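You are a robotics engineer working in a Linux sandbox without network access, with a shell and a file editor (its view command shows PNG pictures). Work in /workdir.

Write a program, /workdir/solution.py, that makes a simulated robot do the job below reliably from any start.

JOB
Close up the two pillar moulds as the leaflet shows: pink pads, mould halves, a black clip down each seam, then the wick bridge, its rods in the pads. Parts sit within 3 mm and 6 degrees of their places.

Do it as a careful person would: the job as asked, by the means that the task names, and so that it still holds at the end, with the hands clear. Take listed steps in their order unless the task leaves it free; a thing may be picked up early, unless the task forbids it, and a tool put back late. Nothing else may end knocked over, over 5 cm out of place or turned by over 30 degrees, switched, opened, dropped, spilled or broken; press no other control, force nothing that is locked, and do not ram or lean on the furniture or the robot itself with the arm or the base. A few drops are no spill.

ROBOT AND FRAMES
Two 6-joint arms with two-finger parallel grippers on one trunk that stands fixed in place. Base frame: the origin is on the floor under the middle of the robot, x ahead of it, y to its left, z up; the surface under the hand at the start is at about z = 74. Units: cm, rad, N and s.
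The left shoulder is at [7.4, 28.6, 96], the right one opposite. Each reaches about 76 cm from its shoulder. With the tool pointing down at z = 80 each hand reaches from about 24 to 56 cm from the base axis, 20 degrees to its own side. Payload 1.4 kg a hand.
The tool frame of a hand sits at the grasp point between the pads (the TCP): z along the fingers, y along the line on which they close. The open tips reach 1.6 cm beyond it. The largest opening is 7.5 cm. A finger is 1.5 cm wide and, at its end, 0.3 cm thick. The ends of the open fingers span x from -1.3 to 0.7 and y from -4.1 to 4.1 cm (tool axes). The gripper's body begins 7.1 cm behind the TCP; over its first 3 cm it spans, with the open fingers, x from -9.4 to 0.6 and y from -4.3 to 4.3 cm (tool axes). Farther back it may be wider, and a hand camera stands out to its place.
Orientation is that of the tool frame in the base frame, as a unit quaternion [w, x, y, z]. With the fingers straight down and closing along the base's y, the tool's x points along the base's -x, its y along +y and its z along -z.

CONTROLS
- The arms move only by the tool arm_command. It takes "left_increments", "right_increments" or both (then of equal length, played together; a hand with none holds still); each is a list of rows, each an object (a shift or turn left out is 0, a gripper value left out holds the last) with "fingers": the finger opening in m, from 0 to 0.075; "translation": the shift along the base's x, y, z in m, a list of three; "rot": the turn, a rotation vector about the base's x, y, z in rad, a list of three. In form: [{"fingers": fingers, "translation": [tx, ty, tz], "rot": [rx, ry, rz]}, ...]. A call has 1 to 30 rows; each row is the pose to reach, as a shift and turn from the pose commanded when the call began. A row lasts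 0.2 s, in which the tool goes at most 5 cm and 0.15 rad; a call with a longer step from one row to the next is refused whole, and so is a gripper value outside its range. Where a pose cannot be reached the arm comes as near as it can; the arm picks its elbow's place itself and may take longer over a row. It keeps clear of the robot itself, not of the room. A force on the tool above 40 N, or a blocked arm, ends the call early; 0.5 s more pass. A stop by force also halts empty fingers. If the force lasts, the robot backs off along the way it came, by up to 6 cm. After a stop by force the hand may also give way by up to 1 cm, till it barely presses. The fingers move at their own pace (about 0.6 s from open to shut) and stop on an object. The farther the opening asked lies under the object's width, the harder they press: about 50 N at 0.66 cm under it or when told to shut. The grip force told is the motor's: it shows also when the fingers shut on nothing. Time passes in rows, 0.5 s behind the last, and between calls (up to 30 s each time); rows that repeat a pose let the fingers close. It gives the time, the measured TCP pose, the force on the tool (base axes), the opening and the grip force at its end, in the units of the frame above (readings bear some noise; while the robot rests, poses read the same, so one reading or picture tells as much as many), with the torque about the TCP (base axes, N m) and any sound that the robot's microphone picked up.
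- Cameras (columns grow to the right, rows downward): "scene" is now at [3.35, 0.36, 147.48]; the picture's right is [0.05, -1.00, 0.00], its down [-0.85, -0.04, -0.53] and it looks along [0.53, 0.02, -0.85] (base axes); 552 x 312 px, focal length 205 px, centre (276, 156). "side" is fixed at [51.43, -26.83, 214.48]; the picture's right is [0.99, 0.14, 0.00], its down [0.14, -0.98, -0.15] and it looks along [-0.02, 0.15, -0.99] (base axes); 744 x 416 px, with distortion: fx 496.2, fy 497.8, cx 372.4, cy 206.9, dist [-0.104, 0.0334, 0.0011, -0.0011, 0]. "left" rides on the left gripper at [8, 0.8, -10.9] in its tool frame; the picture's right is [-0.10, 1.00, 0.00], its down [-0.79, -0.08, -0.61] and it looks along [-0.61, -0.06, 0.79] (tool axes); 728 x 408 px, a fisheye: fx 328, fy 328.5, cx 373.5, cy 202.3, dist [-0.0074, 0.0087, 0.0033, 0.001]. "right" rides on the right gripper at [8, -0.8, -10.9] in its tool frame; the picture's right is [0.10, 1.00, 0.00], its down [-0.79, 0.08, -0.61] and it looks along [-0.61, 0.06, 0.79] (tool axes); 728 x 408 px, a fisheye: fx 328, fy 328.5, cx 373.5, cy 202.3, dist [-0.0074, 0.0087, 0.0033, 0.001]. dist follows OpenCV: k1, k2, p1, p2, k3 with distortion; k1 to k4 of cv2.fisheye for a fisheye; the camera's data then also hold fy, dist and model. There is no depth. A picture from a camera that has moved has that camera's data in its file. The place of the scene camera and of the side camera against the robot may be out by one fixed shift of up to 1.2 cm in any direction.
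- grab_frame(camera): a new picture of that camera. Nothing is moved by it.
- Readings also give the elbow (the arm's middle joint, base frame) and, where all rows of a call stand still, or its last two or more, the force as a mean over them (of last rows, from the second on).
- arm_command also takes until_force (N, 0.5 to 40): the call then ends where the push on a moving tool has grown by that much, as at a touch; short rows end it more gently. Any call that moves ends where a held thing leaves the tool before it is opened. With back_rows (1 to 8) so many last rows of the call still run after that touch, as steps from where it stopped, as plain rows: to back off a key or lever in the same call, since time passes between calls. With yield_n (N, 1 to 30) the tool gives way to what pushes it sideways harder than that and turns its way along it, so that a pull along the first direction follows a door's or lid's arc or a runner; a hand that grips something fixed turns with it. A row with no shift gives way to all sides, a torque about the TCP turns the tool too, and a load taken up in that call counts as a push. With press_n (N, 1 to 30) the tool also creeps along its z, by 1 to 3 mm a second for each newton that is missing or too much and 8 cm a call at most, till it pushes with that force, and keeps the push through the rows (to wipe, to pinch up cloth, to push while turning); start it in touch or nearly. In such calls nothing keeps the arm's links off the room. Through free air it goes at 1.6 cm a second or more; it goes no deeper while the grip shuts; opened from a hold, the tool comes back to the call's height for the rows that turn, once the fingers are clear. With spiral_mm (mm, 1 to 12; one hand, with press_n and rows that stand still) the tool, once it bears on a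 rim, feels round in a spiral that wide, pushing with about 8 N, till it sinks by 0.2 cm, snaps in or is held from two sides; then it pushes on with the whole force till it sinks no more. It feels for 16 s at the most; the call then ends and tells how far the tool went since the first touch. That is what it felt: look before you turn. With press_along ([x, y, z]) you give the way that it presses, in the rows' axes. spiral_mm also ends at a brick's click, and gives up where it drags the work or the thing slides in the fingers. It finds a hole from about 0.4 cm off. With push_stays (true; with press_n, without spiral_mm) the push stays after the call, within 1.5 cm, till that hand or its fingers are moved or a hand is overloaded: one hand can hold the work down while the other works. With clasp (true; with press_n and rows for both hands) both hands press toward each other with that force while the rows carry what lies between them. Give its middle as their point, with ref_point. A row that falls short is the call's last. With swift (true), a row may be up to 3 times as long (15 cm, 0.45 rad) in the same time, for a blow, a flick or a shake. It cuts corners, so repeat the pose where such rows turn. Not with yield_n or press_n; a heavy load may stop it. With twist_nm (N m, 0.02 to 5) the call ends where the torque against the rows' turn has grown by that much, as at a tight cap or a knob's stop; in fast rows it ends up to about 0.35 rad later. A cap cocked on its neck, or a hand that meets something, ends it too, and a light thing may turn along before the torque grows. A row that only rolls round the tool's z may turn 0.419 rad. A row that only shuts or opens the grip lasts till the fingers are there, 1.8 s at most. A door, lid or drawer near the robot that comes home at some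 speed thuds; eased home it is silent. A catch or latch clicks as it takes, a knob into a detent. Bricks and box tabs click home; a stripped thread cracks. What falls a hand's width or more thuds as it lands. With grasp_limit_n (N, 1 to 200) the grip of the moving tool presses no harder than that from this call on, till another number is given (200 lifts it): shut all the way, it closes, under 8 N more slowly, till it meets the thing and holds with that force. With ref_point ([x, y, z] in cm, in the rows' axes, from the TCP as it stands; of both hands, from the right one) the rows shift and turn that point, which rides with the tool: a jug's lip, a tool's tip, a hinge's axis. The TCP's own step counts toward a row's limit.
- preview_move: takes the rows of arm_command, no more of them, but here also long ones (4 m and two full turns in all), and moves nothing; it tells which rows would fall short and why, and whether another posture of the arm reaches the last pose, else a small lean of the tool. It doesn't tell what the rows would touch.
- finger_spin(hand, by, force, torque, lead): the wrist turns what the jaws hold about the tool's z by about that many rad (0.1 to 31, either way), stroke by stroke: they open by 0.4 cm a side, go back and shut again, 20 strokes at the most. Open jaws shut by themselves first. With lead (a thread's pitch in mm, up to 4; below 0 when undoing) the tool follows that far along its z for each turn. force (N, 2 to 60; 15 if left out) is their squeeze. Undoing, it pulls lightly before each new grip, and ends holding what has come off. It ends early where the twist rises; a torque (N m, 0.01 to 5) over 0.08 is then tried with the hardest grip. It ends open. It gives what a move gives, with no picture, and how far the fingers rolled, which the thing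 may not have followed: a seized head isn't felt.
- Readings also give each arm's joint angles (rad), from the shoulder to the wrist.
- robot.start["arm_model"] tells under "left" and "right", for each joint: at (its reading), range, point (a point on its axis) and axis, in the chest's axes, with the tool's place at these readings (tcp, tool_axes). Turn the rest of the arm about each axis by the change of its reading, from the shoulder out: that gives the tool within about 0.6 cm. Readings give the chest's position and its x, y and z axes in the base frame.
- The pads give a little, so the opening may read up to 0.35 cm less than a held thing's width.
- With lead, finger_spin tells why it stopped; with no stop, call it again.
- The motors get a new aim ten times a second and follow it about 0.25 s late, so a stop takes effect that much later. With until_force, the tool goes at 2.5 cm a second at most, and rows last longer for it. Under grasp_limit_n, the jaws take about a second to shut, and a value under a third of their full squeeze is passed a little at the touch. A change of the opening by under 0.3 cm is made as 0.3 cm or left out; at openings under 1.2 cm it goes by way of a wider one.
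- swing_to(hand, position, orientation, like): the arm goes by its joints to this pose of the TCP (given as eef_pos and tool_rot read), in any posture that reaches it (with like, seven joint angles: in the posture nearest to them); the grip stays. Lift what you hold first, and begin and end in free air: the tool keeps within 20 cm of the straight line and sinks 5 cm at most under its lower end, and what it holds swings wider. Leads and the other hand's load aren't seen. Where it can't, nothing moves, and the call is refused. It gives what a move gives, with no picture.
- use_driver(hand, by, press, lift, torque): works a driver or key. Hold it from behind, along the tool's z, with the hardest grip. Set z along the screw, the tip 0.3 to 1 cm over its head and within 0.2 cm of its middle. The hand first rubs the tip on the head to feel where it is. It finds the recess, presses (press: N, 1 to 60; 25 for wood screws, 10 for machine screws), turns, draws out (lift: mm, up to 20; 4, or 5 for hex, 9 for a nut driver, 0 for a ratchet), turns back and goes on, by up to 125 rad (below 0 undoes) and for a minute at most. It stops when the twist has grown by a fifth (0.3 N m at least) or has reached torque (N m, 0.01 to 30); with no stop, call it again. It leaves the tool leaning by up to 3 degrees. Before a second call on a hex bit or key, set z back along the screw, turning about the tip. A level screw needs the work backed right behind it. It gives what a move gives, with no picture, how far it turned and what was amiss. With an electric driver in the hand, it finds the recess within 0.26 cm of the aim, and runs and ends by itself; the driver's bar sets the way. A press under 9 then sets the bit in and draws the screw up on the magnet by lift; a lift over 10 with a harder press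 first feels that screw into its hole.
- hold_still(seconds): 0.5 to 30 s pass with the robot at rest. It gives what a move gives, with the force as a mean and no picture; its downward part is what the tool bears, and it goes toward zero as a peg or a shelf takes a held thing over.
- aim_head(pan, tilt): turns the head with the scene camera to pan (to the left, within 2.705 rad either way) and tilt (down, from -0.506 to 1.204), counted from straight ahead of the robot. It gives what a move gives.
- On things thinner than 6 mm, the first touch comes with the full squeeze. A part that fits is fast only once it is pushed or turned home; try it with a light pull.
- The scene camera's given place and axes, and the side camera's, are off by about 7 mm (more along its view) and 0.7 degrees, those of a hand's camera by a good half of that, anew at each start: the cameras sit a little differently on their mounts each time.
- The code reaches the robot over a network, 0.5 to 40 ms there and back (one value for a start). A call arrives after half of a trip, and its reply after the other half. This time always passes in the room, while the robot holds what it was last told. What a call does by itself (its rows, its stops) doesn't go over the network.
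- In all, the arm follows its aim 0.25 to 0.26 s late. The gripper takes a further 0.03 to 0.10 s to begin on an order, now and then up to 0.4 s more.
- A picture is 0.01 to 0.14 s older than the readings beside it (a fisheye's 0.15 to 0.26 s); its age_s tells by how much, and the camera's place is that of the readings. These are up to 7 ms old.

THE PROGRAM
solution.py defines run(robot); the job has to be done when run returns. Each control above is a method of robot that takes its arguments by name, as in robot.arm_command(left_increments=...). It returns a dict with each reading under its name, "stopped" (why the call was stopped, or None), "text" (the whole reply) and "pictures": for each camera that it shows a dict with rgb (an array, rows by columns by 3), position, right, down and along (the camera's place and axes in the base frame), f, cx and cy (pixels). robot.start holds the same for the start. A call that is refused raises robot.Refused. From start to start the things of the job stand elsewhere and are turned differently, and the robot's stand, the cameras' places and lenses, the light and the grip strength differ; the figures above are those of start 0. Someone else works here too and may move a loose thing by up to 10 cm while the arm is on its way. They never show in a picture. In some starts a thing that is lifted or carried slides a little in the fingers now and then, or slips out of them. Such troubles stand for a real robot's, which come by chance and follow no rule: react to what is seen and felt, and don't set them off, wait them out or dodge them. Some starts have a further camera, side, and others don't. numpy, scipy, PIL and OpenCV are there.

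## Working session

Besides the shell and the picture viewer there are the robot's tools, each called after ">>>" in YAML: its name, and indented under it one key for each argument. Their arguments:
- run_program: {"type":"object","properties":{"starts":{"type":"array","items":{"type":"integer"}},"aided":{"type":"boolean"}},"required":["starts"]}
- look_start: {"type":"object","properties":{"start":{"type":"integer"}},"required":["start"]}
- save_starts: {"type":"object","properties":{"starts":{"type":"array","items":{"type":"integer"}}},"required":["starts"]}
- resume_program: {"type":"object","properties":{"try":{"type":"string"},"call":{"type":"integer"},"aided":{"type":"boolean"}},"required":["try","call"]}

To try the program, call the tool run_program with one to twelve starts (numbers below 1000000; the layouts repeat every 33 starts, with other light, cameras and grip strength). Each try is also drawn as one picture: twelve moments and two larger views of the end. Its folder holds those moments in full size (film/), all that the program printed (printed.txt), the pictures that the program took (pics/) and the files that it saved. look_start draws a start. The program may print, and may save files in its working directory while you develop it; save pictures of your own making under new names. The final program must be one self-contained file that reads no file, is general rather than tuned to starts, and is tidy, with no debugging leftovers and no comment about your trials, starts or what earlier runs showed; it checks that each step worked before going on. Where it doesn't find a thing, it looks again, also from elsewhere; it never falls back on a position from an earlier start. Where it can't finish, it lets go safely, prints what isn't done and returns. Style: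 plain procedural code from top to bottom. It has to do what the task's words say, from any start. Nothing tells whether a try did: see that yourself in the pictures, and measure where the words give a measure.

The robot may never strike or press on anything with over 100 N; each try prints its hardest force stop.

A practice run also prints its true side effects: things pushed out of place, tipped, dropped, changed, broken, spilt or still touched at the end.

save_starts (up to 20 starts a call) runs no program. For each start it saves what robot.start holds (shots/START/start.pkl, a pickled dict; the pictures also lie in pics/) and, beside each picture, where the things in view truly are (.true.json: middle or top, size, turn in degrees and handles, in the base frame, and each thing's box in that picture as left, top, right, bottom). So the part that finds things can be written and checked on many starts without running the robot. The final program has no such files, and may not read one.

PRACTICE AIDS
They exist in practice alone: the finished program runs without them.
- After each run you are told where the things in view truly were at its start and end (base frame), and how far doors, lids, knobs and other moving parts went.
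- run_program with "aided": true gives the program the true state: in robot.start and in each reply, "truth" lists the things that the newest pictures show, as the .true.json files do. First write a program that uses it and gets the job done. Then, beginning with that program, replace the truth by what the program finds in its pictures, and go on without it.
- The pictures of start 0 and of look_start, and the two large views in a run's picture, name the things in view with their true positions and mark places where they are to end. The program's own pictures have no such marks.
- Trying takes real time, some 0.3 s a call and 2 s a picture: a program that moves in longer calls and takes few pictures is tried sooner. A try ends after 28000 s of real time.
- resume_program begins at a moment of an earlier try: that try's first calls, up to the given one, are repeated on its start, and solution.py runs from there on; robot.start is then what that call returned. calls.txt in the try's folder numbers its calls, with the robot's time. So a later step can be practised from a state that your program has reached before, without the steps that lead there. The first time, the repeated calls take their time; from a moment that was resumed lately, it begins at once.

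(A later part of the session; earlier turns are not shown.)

View /workdir/v/b.png

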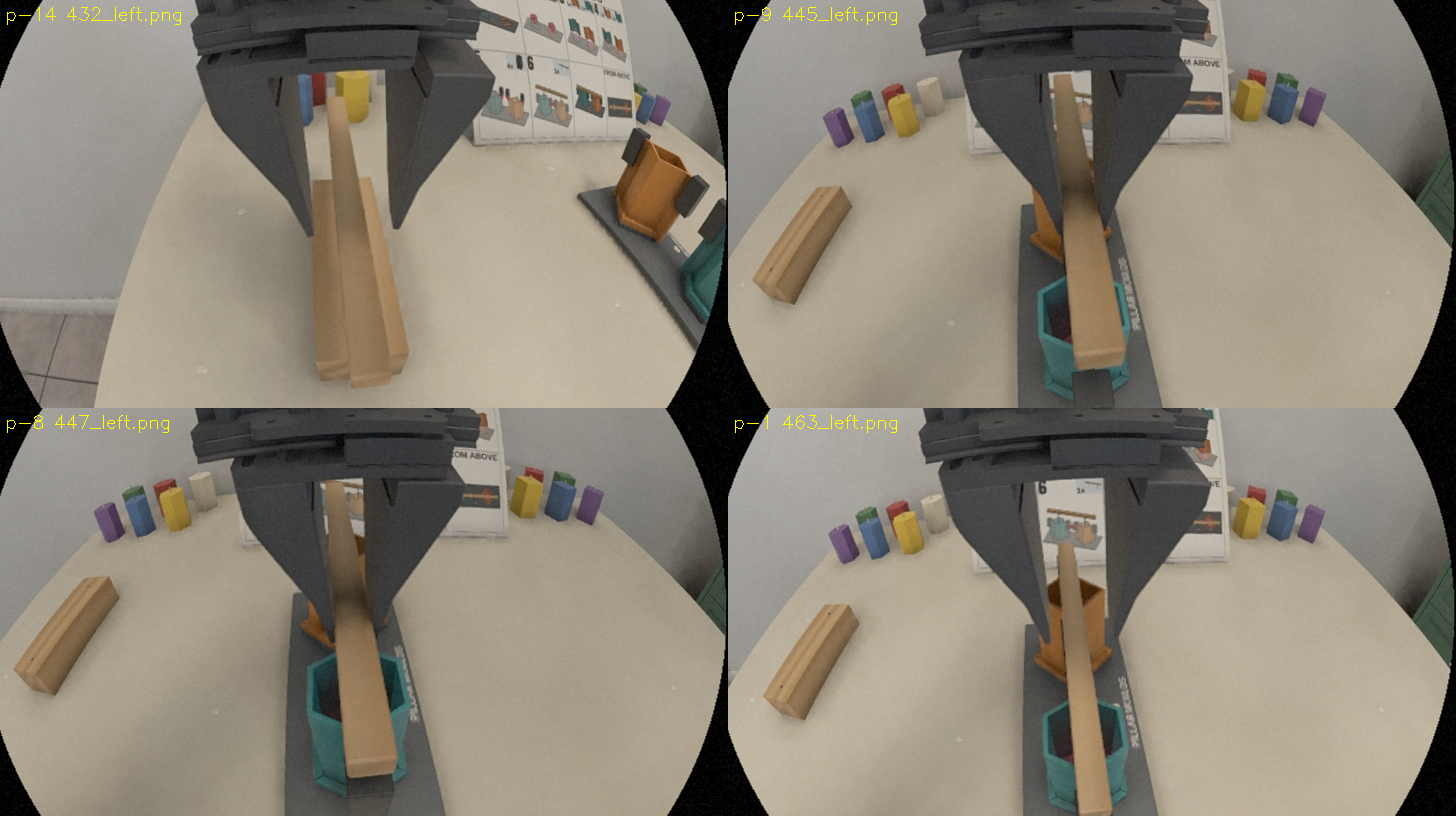

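View /workdir/v/a.png

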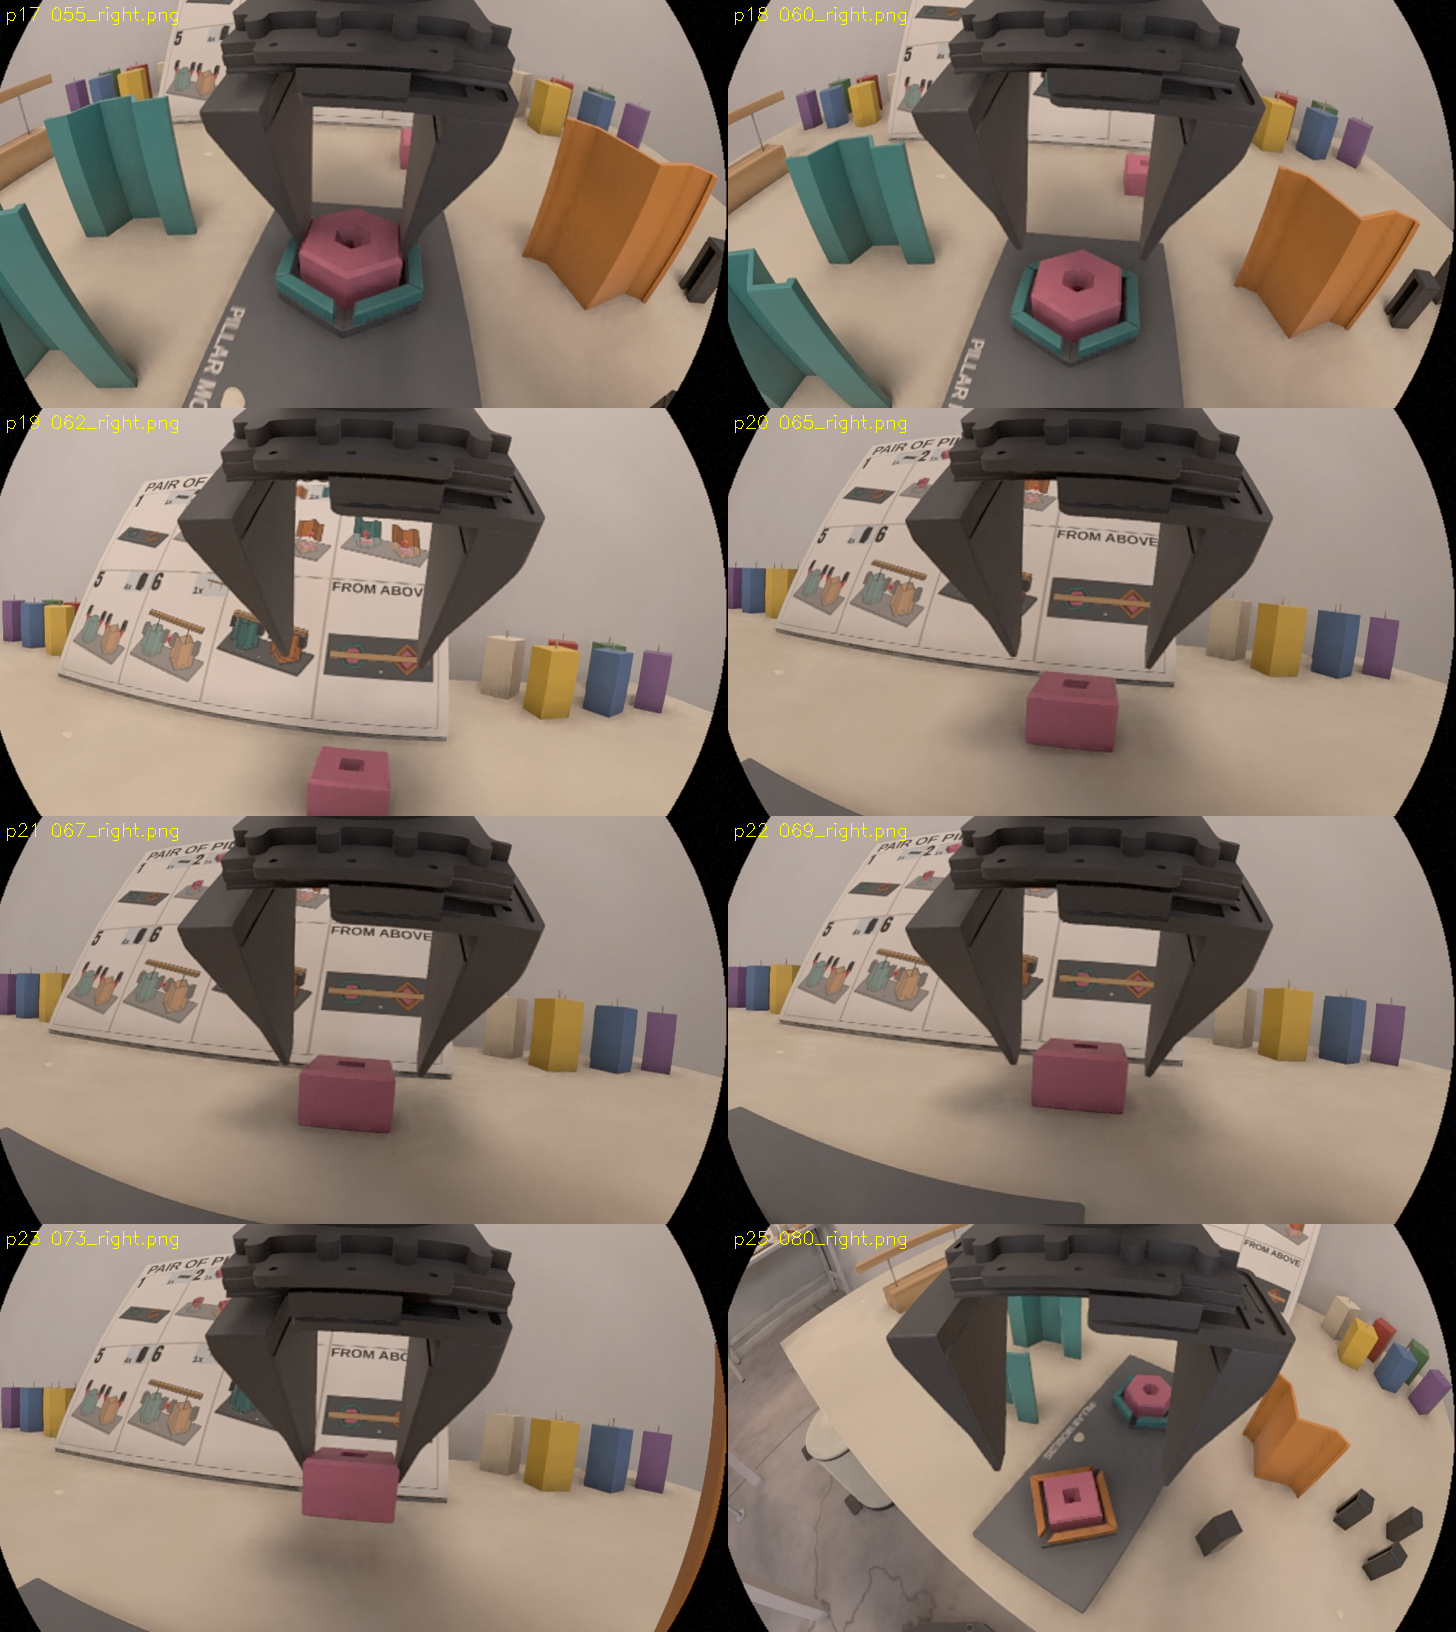

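>>> run_program:
  starts: [146,147,148,149,150,151,152,153,154,155,156,157]

```text
start 146: the program ran to its end; ended at 596 s after 390 calls; force stops 0; side effects: none; picture: runs/030_start146/film.png
truly, at the start (base frame, cm): pillar mould base middle [35.0, 7.3, 75.2], turned 131.0 degrees; six-sided floor pad middle [27.1, 26.0, 75.2], turned 60.0 degrees; six-sided mould half middle [52.7, 9.3, 78.5], turned -112.0 degrees; six-sided mould half middle [50.5, 31.9, 78.5], turned 121.0 degrees; square floor pad middle [53.0, -17.4, 75.2], turned 160.0 degrees; square mould half middle [36.1, -15.9, 78.5], turned 36.0 degrees; square mould half middle [24.2, -25.3, 78.5], turned 164.0 degrees; seam clip middle [51.3, -4.7, 76.2], turned 115.0 degrees; seam clip middle [45.1, -31.7, 76.2], turned -6.0 degrees; seam clip middle [50.9, 1.0, 76.2], turned -175.0 degrees; seam clip middle [36.9, -22.8, 76.2], turned 166.0 degrees; wick bridge middle [44.1, 41.6, 79.7], turned -2.0 degrees; rod block middle [44.1, 41.5, 76.0], turned -2.0 degrees; leaflet middle [68.8, 3.5, 87.3], turned -91.0 degrees; yellow six-sided pillar middle [74.0, 37.0, 77.6], turned -39.0 degrees
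truly, at the end (base frame, cm): pillar mould base middle [35.0, 7.3, 75.2], turned 131.0 degrees; six-sided floor pad middle [39.5, 2.2, 76.2], turned -48.0 degrees; six-sided mould half middle [38.6, 1.3, 80.1], turned 133.0 degrees; six-sided mould half middle [40.4, 3.0, 80.1], turned -47.0 degrees; square floor pad middle [30.5, 12.4, 76.2], turned -139.0 degrees; square mould half middle [29.3, 11.3, 80.1], turned 130.0 degrees; square mould half middle [31.7, 13.5, 80.1], turned -50.0 degrees; seam clip middle [42.9, -1.3, 82.8], turned -43.0 degrees; seam clip middle [27.4, 16.0, 82.8], turned 132.0 degrees; seam clip middle [33.6, 8.7, 82.8], turned -49.0 degrees; seam clip middle [36.3, 5.8, 82.8], turned 133.0 degrees; wick bridge middle [35.0, 7.2, 81.2], turned -49.0 degrees; rod block middle [44.1, 41.5, 76.0], turned -2.0 degrees
front six-sided half: the hand meets something
Both moulds are closed up.

start 147: the program ran to its end; ended at 506 s after 329 calls; force stops 0; side effects: none; picture: runs/030_start147/film.png
truly, at the start (base frame, cm): pillar mould base middle [33.5, -5.5, 75.2], turned -97.0 degrees; six-sided floor pad middle [47.0, 21.8, 75.2], turned -173.0 degrees; six-sided mould half middle [54.6, 7.1, 78.5], turned 74.0 degrees; six-sided mould half middle [36.5, 23.3, 78.5], turned 166.0 degrees; square floor pad middle [47.3, 9.2, 75.2], turned -7.0 degrees; square mould half middle [59.4, -30.9, 78.5], turned -24.0 degrees; square mould half middle [38.5, -33.7, 78.5], turned -178.0 degrees; seam clip middle [26.5, -50.5, 76.2], turned -134.0 degrees; seam clip middle [28.2, -30.8, 76.2], turned 8.0 degrees; seam clip middle [55.5, -5.9, 76.2], turned 61.0 degrees; seam clip middle [42.5, -22.6, 76.2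], turned -68.0 degrees; wick bridge middle [41.3, 35.1, 79.7], turned 25.0 degrees; rod block middle [41.4, 35.0, 76.0], turned 25.0 degrees; leaflet middle [70.1, 0.7, 87.3], turned -93.0 degrees
truly, at the end (base frame, cm): pillar mould base middle [33.5, -5.5, 75.2], turned -97.0 degrees; six-sided floor pad middle [34.4, 1.2, 76.2], turned 83.0 degrees; six-sided mould half middle [35.6, 1.0, 80.1], turned -97.0 degrees; six-sided mould half middle [33.1, 1.4, 80.1], turned 83.0 degrees; square floor pad middle [32.6, -12.3, 76.2], turned 173.0 degrees; square mould half middle [31.0, -12.1, 80.1], turned 83.0 degrees; square mould half middle [34.3, -12.5, 80.1], turned -97.0 degrees; seam clip middle [35.0, 6.0, 82.8], turned 82.0 degrees; seam clip middle [32.0, -17.0, 82.8], turned -97.0 degrees; seam clip middle [33.3, -7.6, 82.8], turned 82.0 degrees; seam clip middle [33.8, -3.7, 82.8], turned -97.0 degrees; wick bridge middle [33.5, -5.7, 81.2], turned -98.0 degrees; rod block middle [41.3, 35.0, 76.0], turned 25.0 degrees
Both moulds are closed up.

start 148: the program ran to its end; ended at 739 s after 451 calls; force stops 0; side effects: none; picture: runs/030_start148/film.png
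truly, at the start (base frame, cm): pillar mould base middle [47.2, 24.3, 75.2], turned -74.0 degrees; six-sided floor pad middle [30.9, 42.9, 75.2], turned -88.0 degrees; six-sided mould half middle [46.2, 45.5, 78.5], turned 154.0 degrees; six-sided mould half middle [62.0, 30.3, 78.5], turned -109.0 degrees; square floor pad middle [32.5, -12.1, 75.2], turned -66.0 degrees; square mould half middle [31.0, 24.6, 78.5], turned -125.0 degrees; square mould half middle [41.9, -25.9, 78.5], turned -44.0 degrees; seam clip middle [55.2, 5.8, 76.2], turned 110.0 degrees; seam clip middle [49.2, -6.2, 76.2], turned -33.0 degrees; seam clip middle [55.3, -9.0, 76.2], turned 68.0 degrees; seam clip middle [52.8, -14.0, 76.2], turned 128.0 degrees; wick bridge middle [49.9, 59.7, 79.7], turned -19.0 degrees
truly, at the end (base frame, cm): pillar mould base middle [47.2, 24.3, 75.2], turned -74.0 degrees; six-sided floor pad middle [45.3, 30.9, 76.2], turned 46.0 degrees; six-sided mould half middle [44.1, 30.6, 80.1], turned 106.0 degrees; six-sided mould half middle [46.5, 31.2, 80.1], turned -74.0 degrees; square floor pad middle [49.1, 17.8, 76.2], turned -74.0 degrees; square mould half middle [50.7, 18.2, 80.1], turned -74.0 degrees; square mould half middle [47.5, 17.3, 80.1], turned 106.0 degrees; seam clip middle [47.8, 22.3, 82.8], turned 106.0 degrees; seam clip middle [46.7, 26.3, 82.8], turned -74.0 degrees; seam clip middle [44.0, 35.6, 82.8], turned 106.0 degrees; seam clip middle [50.4, 13.1, 82.8], turned -74.0 degrees; wick bridge middle [47.3, 24.3, 81.2], turned -74.0 degrees; rod block middle [49.8, 59.5, 76.0], turned -19.0 degrees
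six-sided pad: something has been moved
six-sided pad: stopped in row 6 (left hand): the held thing left the tool; the commanded pose is now the measured one
six-sided pad: the part slipped out of the fingers
Both moulds are closed up.

start 149: the program ran to its end; ended at 541 s after 357 calls; force stops 0; side effects: none; picture: runs/030_start149/film.png
truly, at the start (base frame, cm): pillar mould base middle [44.9, -4.1, 75.2], turned 1.0 degrees; six-sided floor pad middle [53.4, 15.7, 75.2], turned -11.0 degrees; six-sided mould half middle [65.8, 8.4, 78.5], turned -70.0 degrees; six-sided mould half middle [53.4, 24.3, 78.5], turned 162.0 degrees; square floor pad middle [67.0, -19.9, 75.2], turned 157.0 degrees; square mould half middle [47.5, -27.3, 78.5], turned 110.0 degrees; square mould half middle [36.4, -38.3, 78.5], turned 143.0 degrees; seam clip middle [53.2, -25.8, 76.2], turned 89.0 degrees; seam clip middle [63.2, -28.8, 76.2], turned -25.0 degrees; seam clip middle [48.1, -13.5, 76.2], turned -69.0 degrees; seam clip middle [32.7, -27.8, 76.2], turned 85.0 degrees; wick bridge middle [51.7, 44.9, 79.7], turned 28.0 degrees; rod block middle [51.7, 44.8, 76.0], turned 28.0 degrees
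truly, at the end (base frame, cm): pillar mould base middle [44.9, -4.1, 75.2], turned 1.0 degrees; six-sided floor pad middle [38.1, -4.2, 76.2], turned -59.0 degrees; six-sided mould half middle [38.1, -3.0, 80.1], turned 1.0 degrees; six-sided mould half middle [38.2, -5.5, 80.1], turned -179.0 degrees; square floor pad middle [51.7, -4.1, 76.2], turned -179.0 degrees; square mould half middle [51.8, -2.4, 80.1], turned 1.0 degrees; square mould half middle [51.8, -5.7, 80.1], turned -179.0 degrees; seam clip middle [47.0, -4.2, 82.8], turned -179.0 degrees; seam clip middle [56.6, -4.0, 82.8], turned 0.0 degrees; seam clip middle [43.0, -4.2, 82.8], turned 1.0 degrees; seam clip middle [33.4, -4.3, 82.8], turned -179.0 degrees; wick bridge middle [44.9, -4.2, 81.2], turned 1.0 degrees; rod block middle [51.7, 44.7, 76.0], turned 28.0 degrees
Both moulds are closed up.

start 150: the program ran to its end; ended at 401 s after 168 calls; force stops 0; side effects: pm hex pad on the floor; picture: runs/030_start150/film.png
truly, at the start (base frame, cm): pillar mould base middle [48.4, 7.5, 75.2], turned -92.0 degrees; six-sided floor pad middle [35.1, 8.6, 75.2], turned -116.0 degrees; six-sided mould half middle [53.8, -14.4, 78.5], turned -65.0 degrees; six-sided mould half middle [55.1, 45.6, 78.5], turned -166.0 degrees; square floor pad middle [61.1, 9.2, 75.2], turned 44.0 degrees; square mould half middle [37.1, -13.9, 78.5], turned 147.0 degrees; square mould half middle [58.0, -27.7, 78.5], turned 98.0 degrees; seam clip middle [40.0, -22.7, 76.2], turned -9.0 degrees; seam clip middle [49.7, -23.8, 76.2], turned 167.0 degrees; seam clip middle [48.9, -38.1, 76.2], turned 156.0 degrees; seam clip middle [51.5, -43.9, 76.2], turned 82.0 degrees; wick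 bridge middle [47.7, 32.6, 79.7], turned 9.0 degrees; rod block middle [47.7, 32.5, 76.0], turned 9.0 degrees
truly, at the end (base frame, cm): pillar mould base middle [48.4, 7.5, 75.2], turned -92.0 degrees; six-sided floor pad middle [25.6, 37.7, 2.2], turned 13.0 degrees; six-sided mould half middle [53.8, -14.4, 78.5], turned -65.0 degrees; six-sided mould half middle [55.1, 45.6, 78.5], turned -166.0 degrees; square floor pad middle [61.1, 9.2, 75.2], turned 44.0 degrees; square mould half middle [37.1, -13.9, 78.5], turned 147.0 degrees; square mould half middle [58.0, -27.7, 78.5], turned 98.0 degrees; seam clip middle [40.0, -22.7, 76.2], turned -9.0 degrees; seam clip middle [49.7, -23.8, 76.2], turned 167.0 degrees; seam clip middle [48.9, -38.1, 76.2], turned 156.0 degrees; seam clip middle [51.5, -43.9, 76.2], turned 82.0 degrees; wick bridge middle [47.7, 32.6, 79.7], turned 9.0 degrees; rod block middle [47.7, 32.5, 76.0], turned 9.0 degrees
six-sided pad: stopped in row 20 (left hand): the held thing left the tool; the commanded pose is now the measured one
six-sided pad: the part slipped out of the fingers
six-sided pad: no pad is to be seen
six-sided pad: no pad is to be seen
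six-sided pad: no pad is to be seen
Not done: six-sided pad, square pad, rear six-sided half, rear square half, front six-sided half, front square half, six-sided mould's inner clip, square mould's inner clip, six-sided mould's outer clip, square mould's outer clip, wick bridge

start 151: the program ran to its end; ended at 712 s after 453 calls; force stops 0; side effects: none; picture: runs/030_start151/film.png
truly, at the start (base frame, cm): pillar mould base middle [52.0, 5.1, 75.2], turned -98.0 degrees; six-sided floor pad middle [38.0, 20.4, 75.2], turned -10.0 degrees; six-sided mould half middle [42.8, 32.4, 78.5], turned 87.0 degrees; six-sided mould half middle [52.9, 27.0, 78.5], turned 142.0 degrees; square floor pad middle [34.4, 3.9, 75.2], turned -121.0 degrees; square mould half middle [52.9, -37.7, 78.5], turned 123.0 degrees; square mould half middle [45.1, -14.2, 78.5], turned -173.0 degrees; seam clip middle [53.0, -20.3, 76.2], turned 127.0 degrees; seam clip middle [43.3, -24.8, 76.2], turned 140.0 degrees; seam clip middle [38.2, -24.2, 76.2], turned -18.0 degrees; seam clip middle [64.3, -19.6, 76.2], turned -159.0 degrees; wick bridge middle [54.3, 44.5, 79.7], turned 2.0 degrees; rod block middle [54.3, 44.4, 76.0], turned 2.0 degrees
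truly, at the end (base frame, cm): pillar mould base middle [52.0, 5.1, 75.2], turned -98.0 degrees; six-sided floor pad middle [53.0, 11.8, 76.2], turned -98.0 degrees; six-sided mould half middle [51.8, 12.0, 80.1], turned 82.0 degrees; six-sided mould half middle [54.3, 11.6, 80.1], turned -98.0 degrees; square floor pad middle [51.0, -1.7, 76.2], turned -98.0 degrees; square mould half middle [49.4, -1.4, 80.1], turned 82.0 degrees; square mould half middle [52.6, -1.9, 80.1], turned -98.0 degrees; seam clip middle [52.3, 7.0, 82.8], turned -98.0 degrees; seam clip middle [53.8, 16.5, 82.8], turned 82.0 degrees; seam clip middle [50.4, -6.4, 82.8], turned -99.0 degrees; seam clip middle [51.8, 3.1, 82.8], turned 82.0 degrees; wick bridge middle [52.0, 5.0, 81.2], turned -98.0 degrees; rod block middle [54.3, 44.4, 76.0], turned 2.0 degrees
Both moulds are closed up.

start 152: the program ran to its end; ended at 498 s after 325 calls; force stops 0; side effects: none; picture: runs/030_start152/film.png
truly, at the start (base frame, cm): pillar mould base middle [40.8, -9.3, 75.2], turned -93.0 degrees; six-sided floor pad middle [26.1, -19.9, 75.2], turned -136.0 degrees; six-sided mould half middle [53.5, -2.3, 78.5], turned -120.0 degrees; six-sided mould half middle [52.1, 15.1, 78.5], turned 6.0 degrees; square floor pad middle [55.0, -46.9, 75.2], turned 118.0 degrees; square mould half middle [32.8, -34.3, 78.5], turned -115.0 degrees; square mould half middle [51.1, -20.4, 78.5], turned 93.0 degrees; seam clip middle [24.8, -43.6, 76.2], turned -33.0 degrees; seam clip middle [26.4, -32.2, 76.2], turned -23.0 degrees; seam clip middle [41.2, -33.8, 76.2], turned -163.0 degrees; seam clip middle [22.9, -48.9, 76.2], turned 61.0 degrees; wick bridge middle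 [46.4, 27.5, 79.7], turned 12.0 degrees; rod block middle [46.4, 27.4, 76.0], turned 12.0 degrees
truly, at the end (base frame, cm): pillar mould base middle [40.8, -9.3, 75.2], turned -93.0 degrees; six-sided floor pad middle [41.1, -2.6, 76.2], turned -153.0 degrees; six-sided mould half middle [42.3, -2.6, 80.1], turned -93.0 degrees; six-sided mould half middle [39.8, -2.5, 80.1], turned 87.0 degrees; square floor pad middle [40.4, -16.1, 76.2], turned 87.0 degrees; square mould half middle [38.8, -16.0, 80.1], turned 87.0 degrees; square mould half middle [42.1, -16.2, 80.1], turned -93.0 degrees; seam clip middle [41.3, 2.2, 82.8], turned 87.0 degrees; seam clip middle [40.7, -11.4, 82.8], turned 87.0 degrees; seam clip middle [40.9, -7.4, 82.8], turned -93.0 degrees; seam clip middle [40.3, -20.9, 82.8], turned -92.0 degrees; wick bridge middle [40.7, -9.4, 81.2], turned -93.0 degrees; rod block middle [46.3, 27.4, 76.0], turned 12.0 degrees
Both moulds are closed up.

start 153: the program ran to its end; ended at 572 s after 375 calls; force stops 0; side effects: none; picture: runs/030_start153/film.png
truly, at the start (base frame, cm): pillar mould base middle [45.6, 5.4, 75.2], turned -78.0 degrees; six-sided floor pad middle [47.3, 28.2, 75.2], turned 82.0 degrees; six-sided mould half middle [34.5, 28.8, 78.5], turned -162.0 degrees; six-sided mould half middle [64.7, -1.3, 78.5], turned 60.0 degrees; square floor pad middle [39.0, -14.9, 75.2], turned 104.0 degrees; square mould half middle [52.3, -18.2, 78.5], turned -169.0 degrees; square mould half middle [42.0, -35.1, 78.5], turned 78.0 degrees; seam clip middle [60.0, -10.3, 76.2], turned -166.0 degrees; seam clip middle [58.9, -29.0, 76.2], turned 117.0 degrees; seam clip middle [35.8, -21.8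, 76.2], turned -109.0 degrees; seam clip middle [54.5, -24.3, 76.2], turned -43.0 degrees; wick bridge middle [51.8, 40.0, 79.7], turned 4.0 degrees; rod block middle [51.8, 39.9, 76.0], turned 4.0 degrees
truly, at the end (base frame, cm): pillar mould base middle [45.6, 5.4, 75.2], turned -78.0 degrees; six-sided floor pad middle [44.2, 12.0, 76.2], turned -18.0 degrees; six-sided mould half middle [45.4, 12.3, 80.1], turned -77.0 degrees; six-sided mould half middle [42.9, 11.7, 80.1], turned 103.0 degrees; square floor pad middle [47.0, -1.3, 76.2], turned -168.0 degrees; square mould half middle [48.6, -0.9, 80.1], turned -78.0 degrees; square mould half middle [45.4, -1.6, 80.1], turned 102.0 degrees; seam clip middle [43.1, 16.6, 82.8], turned 102.0 degrees; seam clip middle [48.1, -6.0, 82.8], turned -78.0 degrees; seam clip middle [45.2, 7.3, 82.8], turned -78.0 degrees; seam clip middle [46.0, 3.4, 82.8], turned 102.0 degrees; wick bridge middle [45.7, 5.3, 81.2], turned -78.0 degrees; rod block middle [51.8, 39.9, 76.0], turned 4.0 degrees
Both moulds are closed up.

start 154: the program ran to its end; ended at 548 s after 357 calls; force stops 0; side effects: none; picture: runs/030_start154/film.png
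truly, at the start (base frame, cm): pillar mould base middle [31.6, 5.9, 75.2], turned 96.0 degrees; six-sided floor pad middle [24.9, 31.2, 75.2], turned 26.0 degrees; six-sided mould half middle [39.4, 31.3, 78.5], turned -28.0 degrees; six-sided mould half middle [52.3, 4.9, 78.5], turned 101.0 degrees; square floor pad middle [44.9, 1.7, 75.2], turned -94.0 degrees; square mould half middle [55.6, -18.7, 78.5], turned 142.0 degrees; square mould half middle [30.7, -20.3, 78.5], turned 32.0 degrees; seam clip middle [45.3, -12.3, 76.2], turned 94.0 degrees; seam clip middle [20.6, -12.0, 76.2], turned -15.0 degrees; seam clip middle [44.7, -29.7, 76.2], turned 74.0 degrees; seam clip middle [53.6, -39.6, 76.2], turned 51.0 degrees; wick bridge middle [34.1, 43.6, 79.7], turned 23.0 degrees; rod block middle [34.2, 43.5, 76.0], turned 23.0 degrees; yellow square pillar middle [74.0, -29.0, 77.6], turned -39.0 degrees
truly, at the end (base frame, cm): pillar mould base middle [31.6, 5.9, 75.2], turned 96.0 degrees; six-sided floor pad middle [32.3, -0.9, 76.2], turned 36.0 degrees; six-sided mould half middle [33.6, -0.8, 80.1], turned -84.0 degrees; six-sided mould half middle [31.1, -1.1, 80.1], turned 96.0 degrees; square floor pad middle [30.8, 12.6, 76.2], turned 6.0 degrees; square mould half middle [32.5, 12.8, 80.1], turned -84.0 degrees; square mould half middle [29.2, 12.4, 80.1], turned 96.0 degrees; seam clip middle [31.3, 7.8, 82.8], turned -83.0 degrees; seam clip middle [31.8, 3.8, 82.8], turned 97.0 degrees; seam clip middle [32.9, -5.7, 82.8], turned -84.0 degrees; seam clip middle [30.4, 17.4, 82.8], turned 96.0 degrees; wick bridge middle [31.6, 5.7, 81.2], turned -84.0 degrees; rod block middle [34.2, 43.5, 76.0], turned 23.0 degrees
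Both moulds are closed up.

start 155: the program ran to its end; ended at 670 s after 420 calls; force stops 0; side effects: none; picture: runs/030_start155/film.png
truly, at the start (base frame, cm): pillar mould base middle [41.7, 3.6, 75.2], turned -93.0 degrees; six-sided floor pad middle [29.5, 0.1, 75.2], turned 154.0 degrees; six-sided mould half middle [54.5, -6.3, 78.5], turned -94.0 degrees; six-sided mould half middle [54.7, 11.0, 78.5], turned 32.0 degrees; square floor pad middle [40.4, -15.4, 75.2], turned 93.0 degrees; square mould half middle [32.1, -27.7, 78.5], turned 109.0 degrees; square mould half middle [52.0, -15.5, 78.5], turned 17.0 degrees; seam clip middle [34.7, -19.2, 76.2], turned -69.0 degrees; seam clip middle [30.7, -13.8, 76.2], turned -128.0 degrees; seam clip middle [60.4, -4.3, 76.2], turned -179.0 degrees; seam clip middle [53.9, -32.9, 76.2], turned 123.0 degrees; wick bridge middle [38.0, 40.9, 79.7], turned -25.0 degrees; rod block middle [37.9, 40.8, 76.0], turned -25.0 degrees
truly, at the end (base frame, cm): pillar mould base middle [41.7, 3.6, 75.2], turned -93.0 degrees; six-sided floor pad middle [42.0, 10.4, 76.2], turned 147.0 degrees; six-sided mould half middle [40.8, 10.4, 80.1], turned 88.0 degrees; six-sided mould half middle [43.2, 10.3, 80.1], turned -92.0 degrees; square floor pad middle [41.4, -3.2, 76.2], turned -3.0 degrees; square mould half middle [39.8, -3.1, 80.1], turned 87.0 degrees; square mould half middle [43.0, -3.2, 80.1], turned -92.0 degrees; seam clip middle [42.2, 15.3, 82.8], turned 87.0 degrees; seam clip middle [41.5, 1.6, 82.8], turned 88.0 degrees; seam clip middle [41.9, 5.6, 82.8], turned -92.0 degrees; seam clip middle [41.2, -7.9, 82.8], turned -93.0 degrees; wick bridge middle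 [41.7, 3.5, 81.2], turned -92.0 degrees; rod block middle [37.9, 40.8, 76.0], turned -25.0 degrees
Both moulds are closed up.

start 156: the program ran to its end; ended at 609 s after 386 calls; force stops 0; side effects: none; picture: runs/030_start156/film.png
truly, at the start (base frame, cm): pillar mould base middle [39.0, 9.3, 75.2], turned -37.0 degrees; six-sided floor pad middle [60.4, 1.6, 75.2], turned 121.0 degrees; six-sided mould half middle [62.7, 26.7, 78.5], turned 86.0 degrees; six-sided mould half middle [33.4, 25.2, 78.5], turned -5.0 degrees; square floor pad middle [43.5, -45.0, 75.2], turned -143.0 degrees; square mould half middle [46.0, -20.0, 78.5], turned -2.0 degrees; square mould half middle [46.5, -29.5, 78.5], turned -40.0 degrees; seam clip middle [51.6, -6.9, 76.2], turned -17.0 degrees; seam clip middle [32.1, -11.7, 76.2], turned -70.0 degrees; seam clip middle [42.7, -15.6, 76.2], turned 89.0 degrees; seam clip middle [53.5, -17.9, 76.2], turned 111.0 degrees; wick bridge middle [36.5, 41.9, 79.7], turned 12.0 degrees; rod block middle [36.5, 41.8, 76.0], turned 12.0 degrees
truly, at the end (base frame, cm): pillar mould base middle [39.0, 9.3, 75.2], turned -37.0 degrees; six-sided floor pad middle [33.6, 13.3, 76.2], turned 143.0 degrees; six-sided mould half middle [32.8, 12.3, 80.1], turned 144.0 degrees; six-sided mould half middle [34.3, 14.3, 80.1], turned -36.0 degrees; square floor pad middle [44.5, 5.2, 76.2], turned 53.0 degrees; square mould half middle [45.5, 6.6, 80.1], turned -36.0 degrees; square mould half middle [43.5, 3.9, 80.1], turned 143.0 degrees; seam clip middle [37.4, 10.4, 82.8], turned -36.0 degrees; seam clip middle [40.7, 8.1, 82.8], turned 143.0 degrees; seam clip middle [29.7, 16.0, 82.8], turned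 145.0 degrees; seam clip middle [48.4, 2.3, 82.8], turned -36.0 degrees; wick bridge middle [39.1, 9.2, 81.3], turned -36.0 degrees; rod block middle [36.5, 41.8, 76.0], turned 12.0 degrees
Both moulds are closed up.

start 157: the program ran to its end; ended at 1313 s after 754 calls; force stops 0; side effects: none; picture: runs/030_start157/film.png
truly, at the start (base frame, cm): pillar mould base middle [57.1, 16.6, 75.2], turned -93.0 degrees; six-sided floor pad middle [43.3, 42.3, 75.2], turned 48.0 degrees; six-sided mould half middle [42.3, 21.7, 78.5], turned 179.0 degrees; six-sided mould half middle [52.1, 38.9, 78.5], turned 103.0 degrees; square floor pad middle [56.4, -25.2, 75.2], turned 20.0 degrees; square mould half middle [54.1, -14.8, 78.5], turned -79.0 degrees; square mould half middle [62.4, -6.4, 78.5], turned 92.0 degrees; seam clip middle [44.2, -18.4, 76.2], turned 155.0 degrees; seam clip middle [48.1, -4.3, 76.2], turned -53.0 degrees; seam clip middle [67.8, -1.7, 76.2], turned 124.0 degrees; seam clip middle [46.5, 2.1, 76.2], turned 97.0 degrees; wick bridge middle [54.5, 54.0, 79.7], turned 11.0 degrees; rod block middle [54.5, 53.9, 76.0], turned 11.0 degrees
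truly, at the end (base frame, cm): pillar mould base middle [57.1, 16.6, 75.2], turned -93.0 degrees; six-sided floor pad middle [57.5, 23.3, 76.2], turned 27.0 degrees; six-sided mould half middle [58.8, 23.3, 80.1], turned -93.0 degrees; six-sided mould half middle [56.2, 23.4, 80.1], turned 86.0 degrees; square floor pad middle [56.7, 9.9, 76.2], turned -3.0 degrees; square mould half middle [55.1, 10.0, 80.1], turned 87.0 degrees; square mould half middle [58.3, 9.8, 80.1], turned -93.0 degrees; seam clip middle [57.8, 28.1, 82.8], turned 86.0 degrees; seam clip middle [56.9, 14.7, 82.8], turned 91.0 degrees; seam clip middle [56.5, 5.1, 82.8], turned -93.0 degrees; seam clip middle [57.2, 18.6, 82.8], turned -94.0 degrees; wick bridge middle [54.5, 54.0, 79.7], turned 11.0 degrees; rod block middle [54.5, 53.9, 76.0], turned 11.0 degrees
front square half: no base is to be seen
wick bridge: the part is not to be seen between the fingers
wick bridge: something has been moved
wick bridge: something has been moved
wick bridge: something has been moved
wick bridge: something has been moved
wick bridge: something has been moved
wick bridge: something has been moved
wick bridge: something has been moved
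wick bridge: something has been moved
wick bridge: the part is not to be seen between the fingers
wick bridge: something has been moved
wick bridge: something has been moved
wick bridge: something has been moved
wick bridge: something has been moved
wick bridge: something has been moved
wick bridge: something has been moved
wick bridge: something has been moved
wick bridge: something has been moved
wick bridge: something has been moved
wick bridge: something has been moved
wick bridge: something has been moved
wick bridge: the part is not to be seen between the fingers
wick bridge: something has been moved
wick bridge: something has been moved
wick bridge: something has been moved
wick bridge: something has been moved
wick bridge: the part is not to be seen between the fingers
wick bridge: something has been moved
wick bridge: something has been moved
wick bridge: something has been moved
Not done: wick bridge
```

```bash
cd /workdir/dev; ls ../runs/030_start157/pics | grep png | grep -v ^000 | awk '{print NR-1":"$0}' | tail -150 | tr '\n' ' '; echo; ls ../runs/030_start150/pics | grep png | grep -v ^000| head -14 | tr '\n' ' '; head -30 ../runs/030_start150/calls.txt | tr '\n' ';'; cat ../runs/030_start150/pics/$(ls ../runs/030_start150/pics | grep left.json | sed -n 3p)
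```

```text
122:346_left.png 123:348_left.png 124:351_left.png 125:353_left.png 126:355_left.png 127:357_left.png 128:359_left.png 129:361_left.png 130:363_left.png 131:365_left.png 132:369_left.png 133:373_right.png 134:375_right.png 135:377_right.png 136:379_right.png 137:382_right.png 138:385_right.png 139:387_right.png 140:393_right.png 141:396_left.png 142:398_left.png 143:400_left.png 144:403_left.png 145:405_left.png 146:407_left.png 147:409_left.png 148:412_left.png 149:414_left.png 150:416_left.png 151:418_left.png 152:420_left.png 153:424_left.png 154:427_right.png 155:429_right.png 156:431_right.png 157:434_right.png 158:438_right.png 159:440_right.png 160:445_right.png 161:448_left.png 162:450_left.png 163:452_left.png 164:455_left.png 165:457_left.png 166:460_left.png 167:462_left.png 168:464_left.png 169:466_left.png 170:468_left.png 171:470_left.png 172:472_left.png 173:474_left.png 174:476_left.png 175:480_left.png 176:484_right.png 177:486_right.png 178:488_right.png 179:490_right.png 180:493_right.png 181:495_right.png 182:497_right.png 183:502_right.png 184:504_right.png 185:506_right.png 186:508_right.png 187:510_right.png 188:513_right.png 189:516_right.png 190:518_right.png 191:520_right.png 192:522_right.png 193:524_right.png 194:526_right.png 195:528_right.png 196:530_right.png 197:532_right.png 198:536_right.png 199:541_left.png 200:543_left.png 201:545_left.png 202:551_scene.png 203:553_left.png 204:559_scene.png 205:561_left.png 206:567_scene.png 207:569_left.png 208:575_scene.png 209:577_left.png 210:583_scene.png 211:585_left.png 212:591_scene.png 213:593_left.png 214:595_left.png 215:597_left.png 216:603_scene.png 217:605_left.png 218:607_left.png 219:613_scene.png 220:615_left.png 221:621_scene.png 222:623_left.png 223:625_left.png 224:631_scene.png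 225:633_left.png 226:635_left.png 227:641_scene.png 228:643_left.png 229:649_scene.png 230:651_left.png 231:657_scene.png 232:659_left.png 233:665_scene.png 234:667_left.png 235:673_scene.png 236:675_left.png 237:681_scene.png 238:683_left.png 239:689_scene.png 240:691_left.png 241:697_scene.png 242:699_left.png 243:701_left.png 244:707_scene.png 245:709_left.png 246:711_left.png 247:717_scene.png 248:719_left.png 249:725_scene.png 250:727_left.png 251:729_left.png 252:735_scene.png 253:737_left.png 254:743_scene.png 255:745_left.png 256:751_scene.png 257:753_left.png 258:755_left.png 259:761_scene.png 260:763_left.png 261:769_scene.png 262:771_left.png 263:773_left.png 264:779_scene.png 265:781_left.png 266:783_left.png 267:789_scene.png 268:791_left.png 269:797_scene.png 270:799_left.png 271:801_left.png 
005_scene.png 008_left.png 010_left.png 013_left.png 015_left.png 019_left.png 026_scene.png 028_left.png 032_right.png 036_right.png 040_right.png 044_right.png 048_right.png 052_left.png 1 3.0 s arm_command;2 6.2 s arm_command;3 7.3 s aim_head;4 7.3 s grab_frame;5 15.2 s arm_command;6 15.2 s grab_frame;7 18.2 s arm_command;8 18.2 s grab_frame;9 21.1 s arm_command;10 21.1 s grab_frame;11 23.9 s arm_command;12 23.9 s grab_frame;13 26.2 s arm_command;14 28.4 s arm_command;15 28.4 s grab_frame;16 34.3 s arm_command;17 39.3 s arm_command;18 40.0 s arm_command;19 41.1 s aim_head;20 41.1 s grab_frame;21 45.8 s arm_command;22 45.8 s grab_frame;23 50.0 s arm_command;24 53.3 s arm_command;25 53.3 s grab_frame;26 58.9 s arm_command;27 60.5 s arm_command;28 60.5 s grab_frame;29 66.3 s arm_command;30 67.2 s arm_command;{"position": [25.78, 8.53, 90.02], "right": [0.0085, 0.9993, -0.0379], "down": [0.73, 0.0197, 0.6832], "along": [0.6834, -0.0334, -0.7293], "f": 328.0, "cx": 373.5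, "cy": 202.3, "fy": 328.5, "dist": [-0.0074, 0.0087, 0.0033, 0.001], "model": "fisheye", "age_s": 0.189}
```

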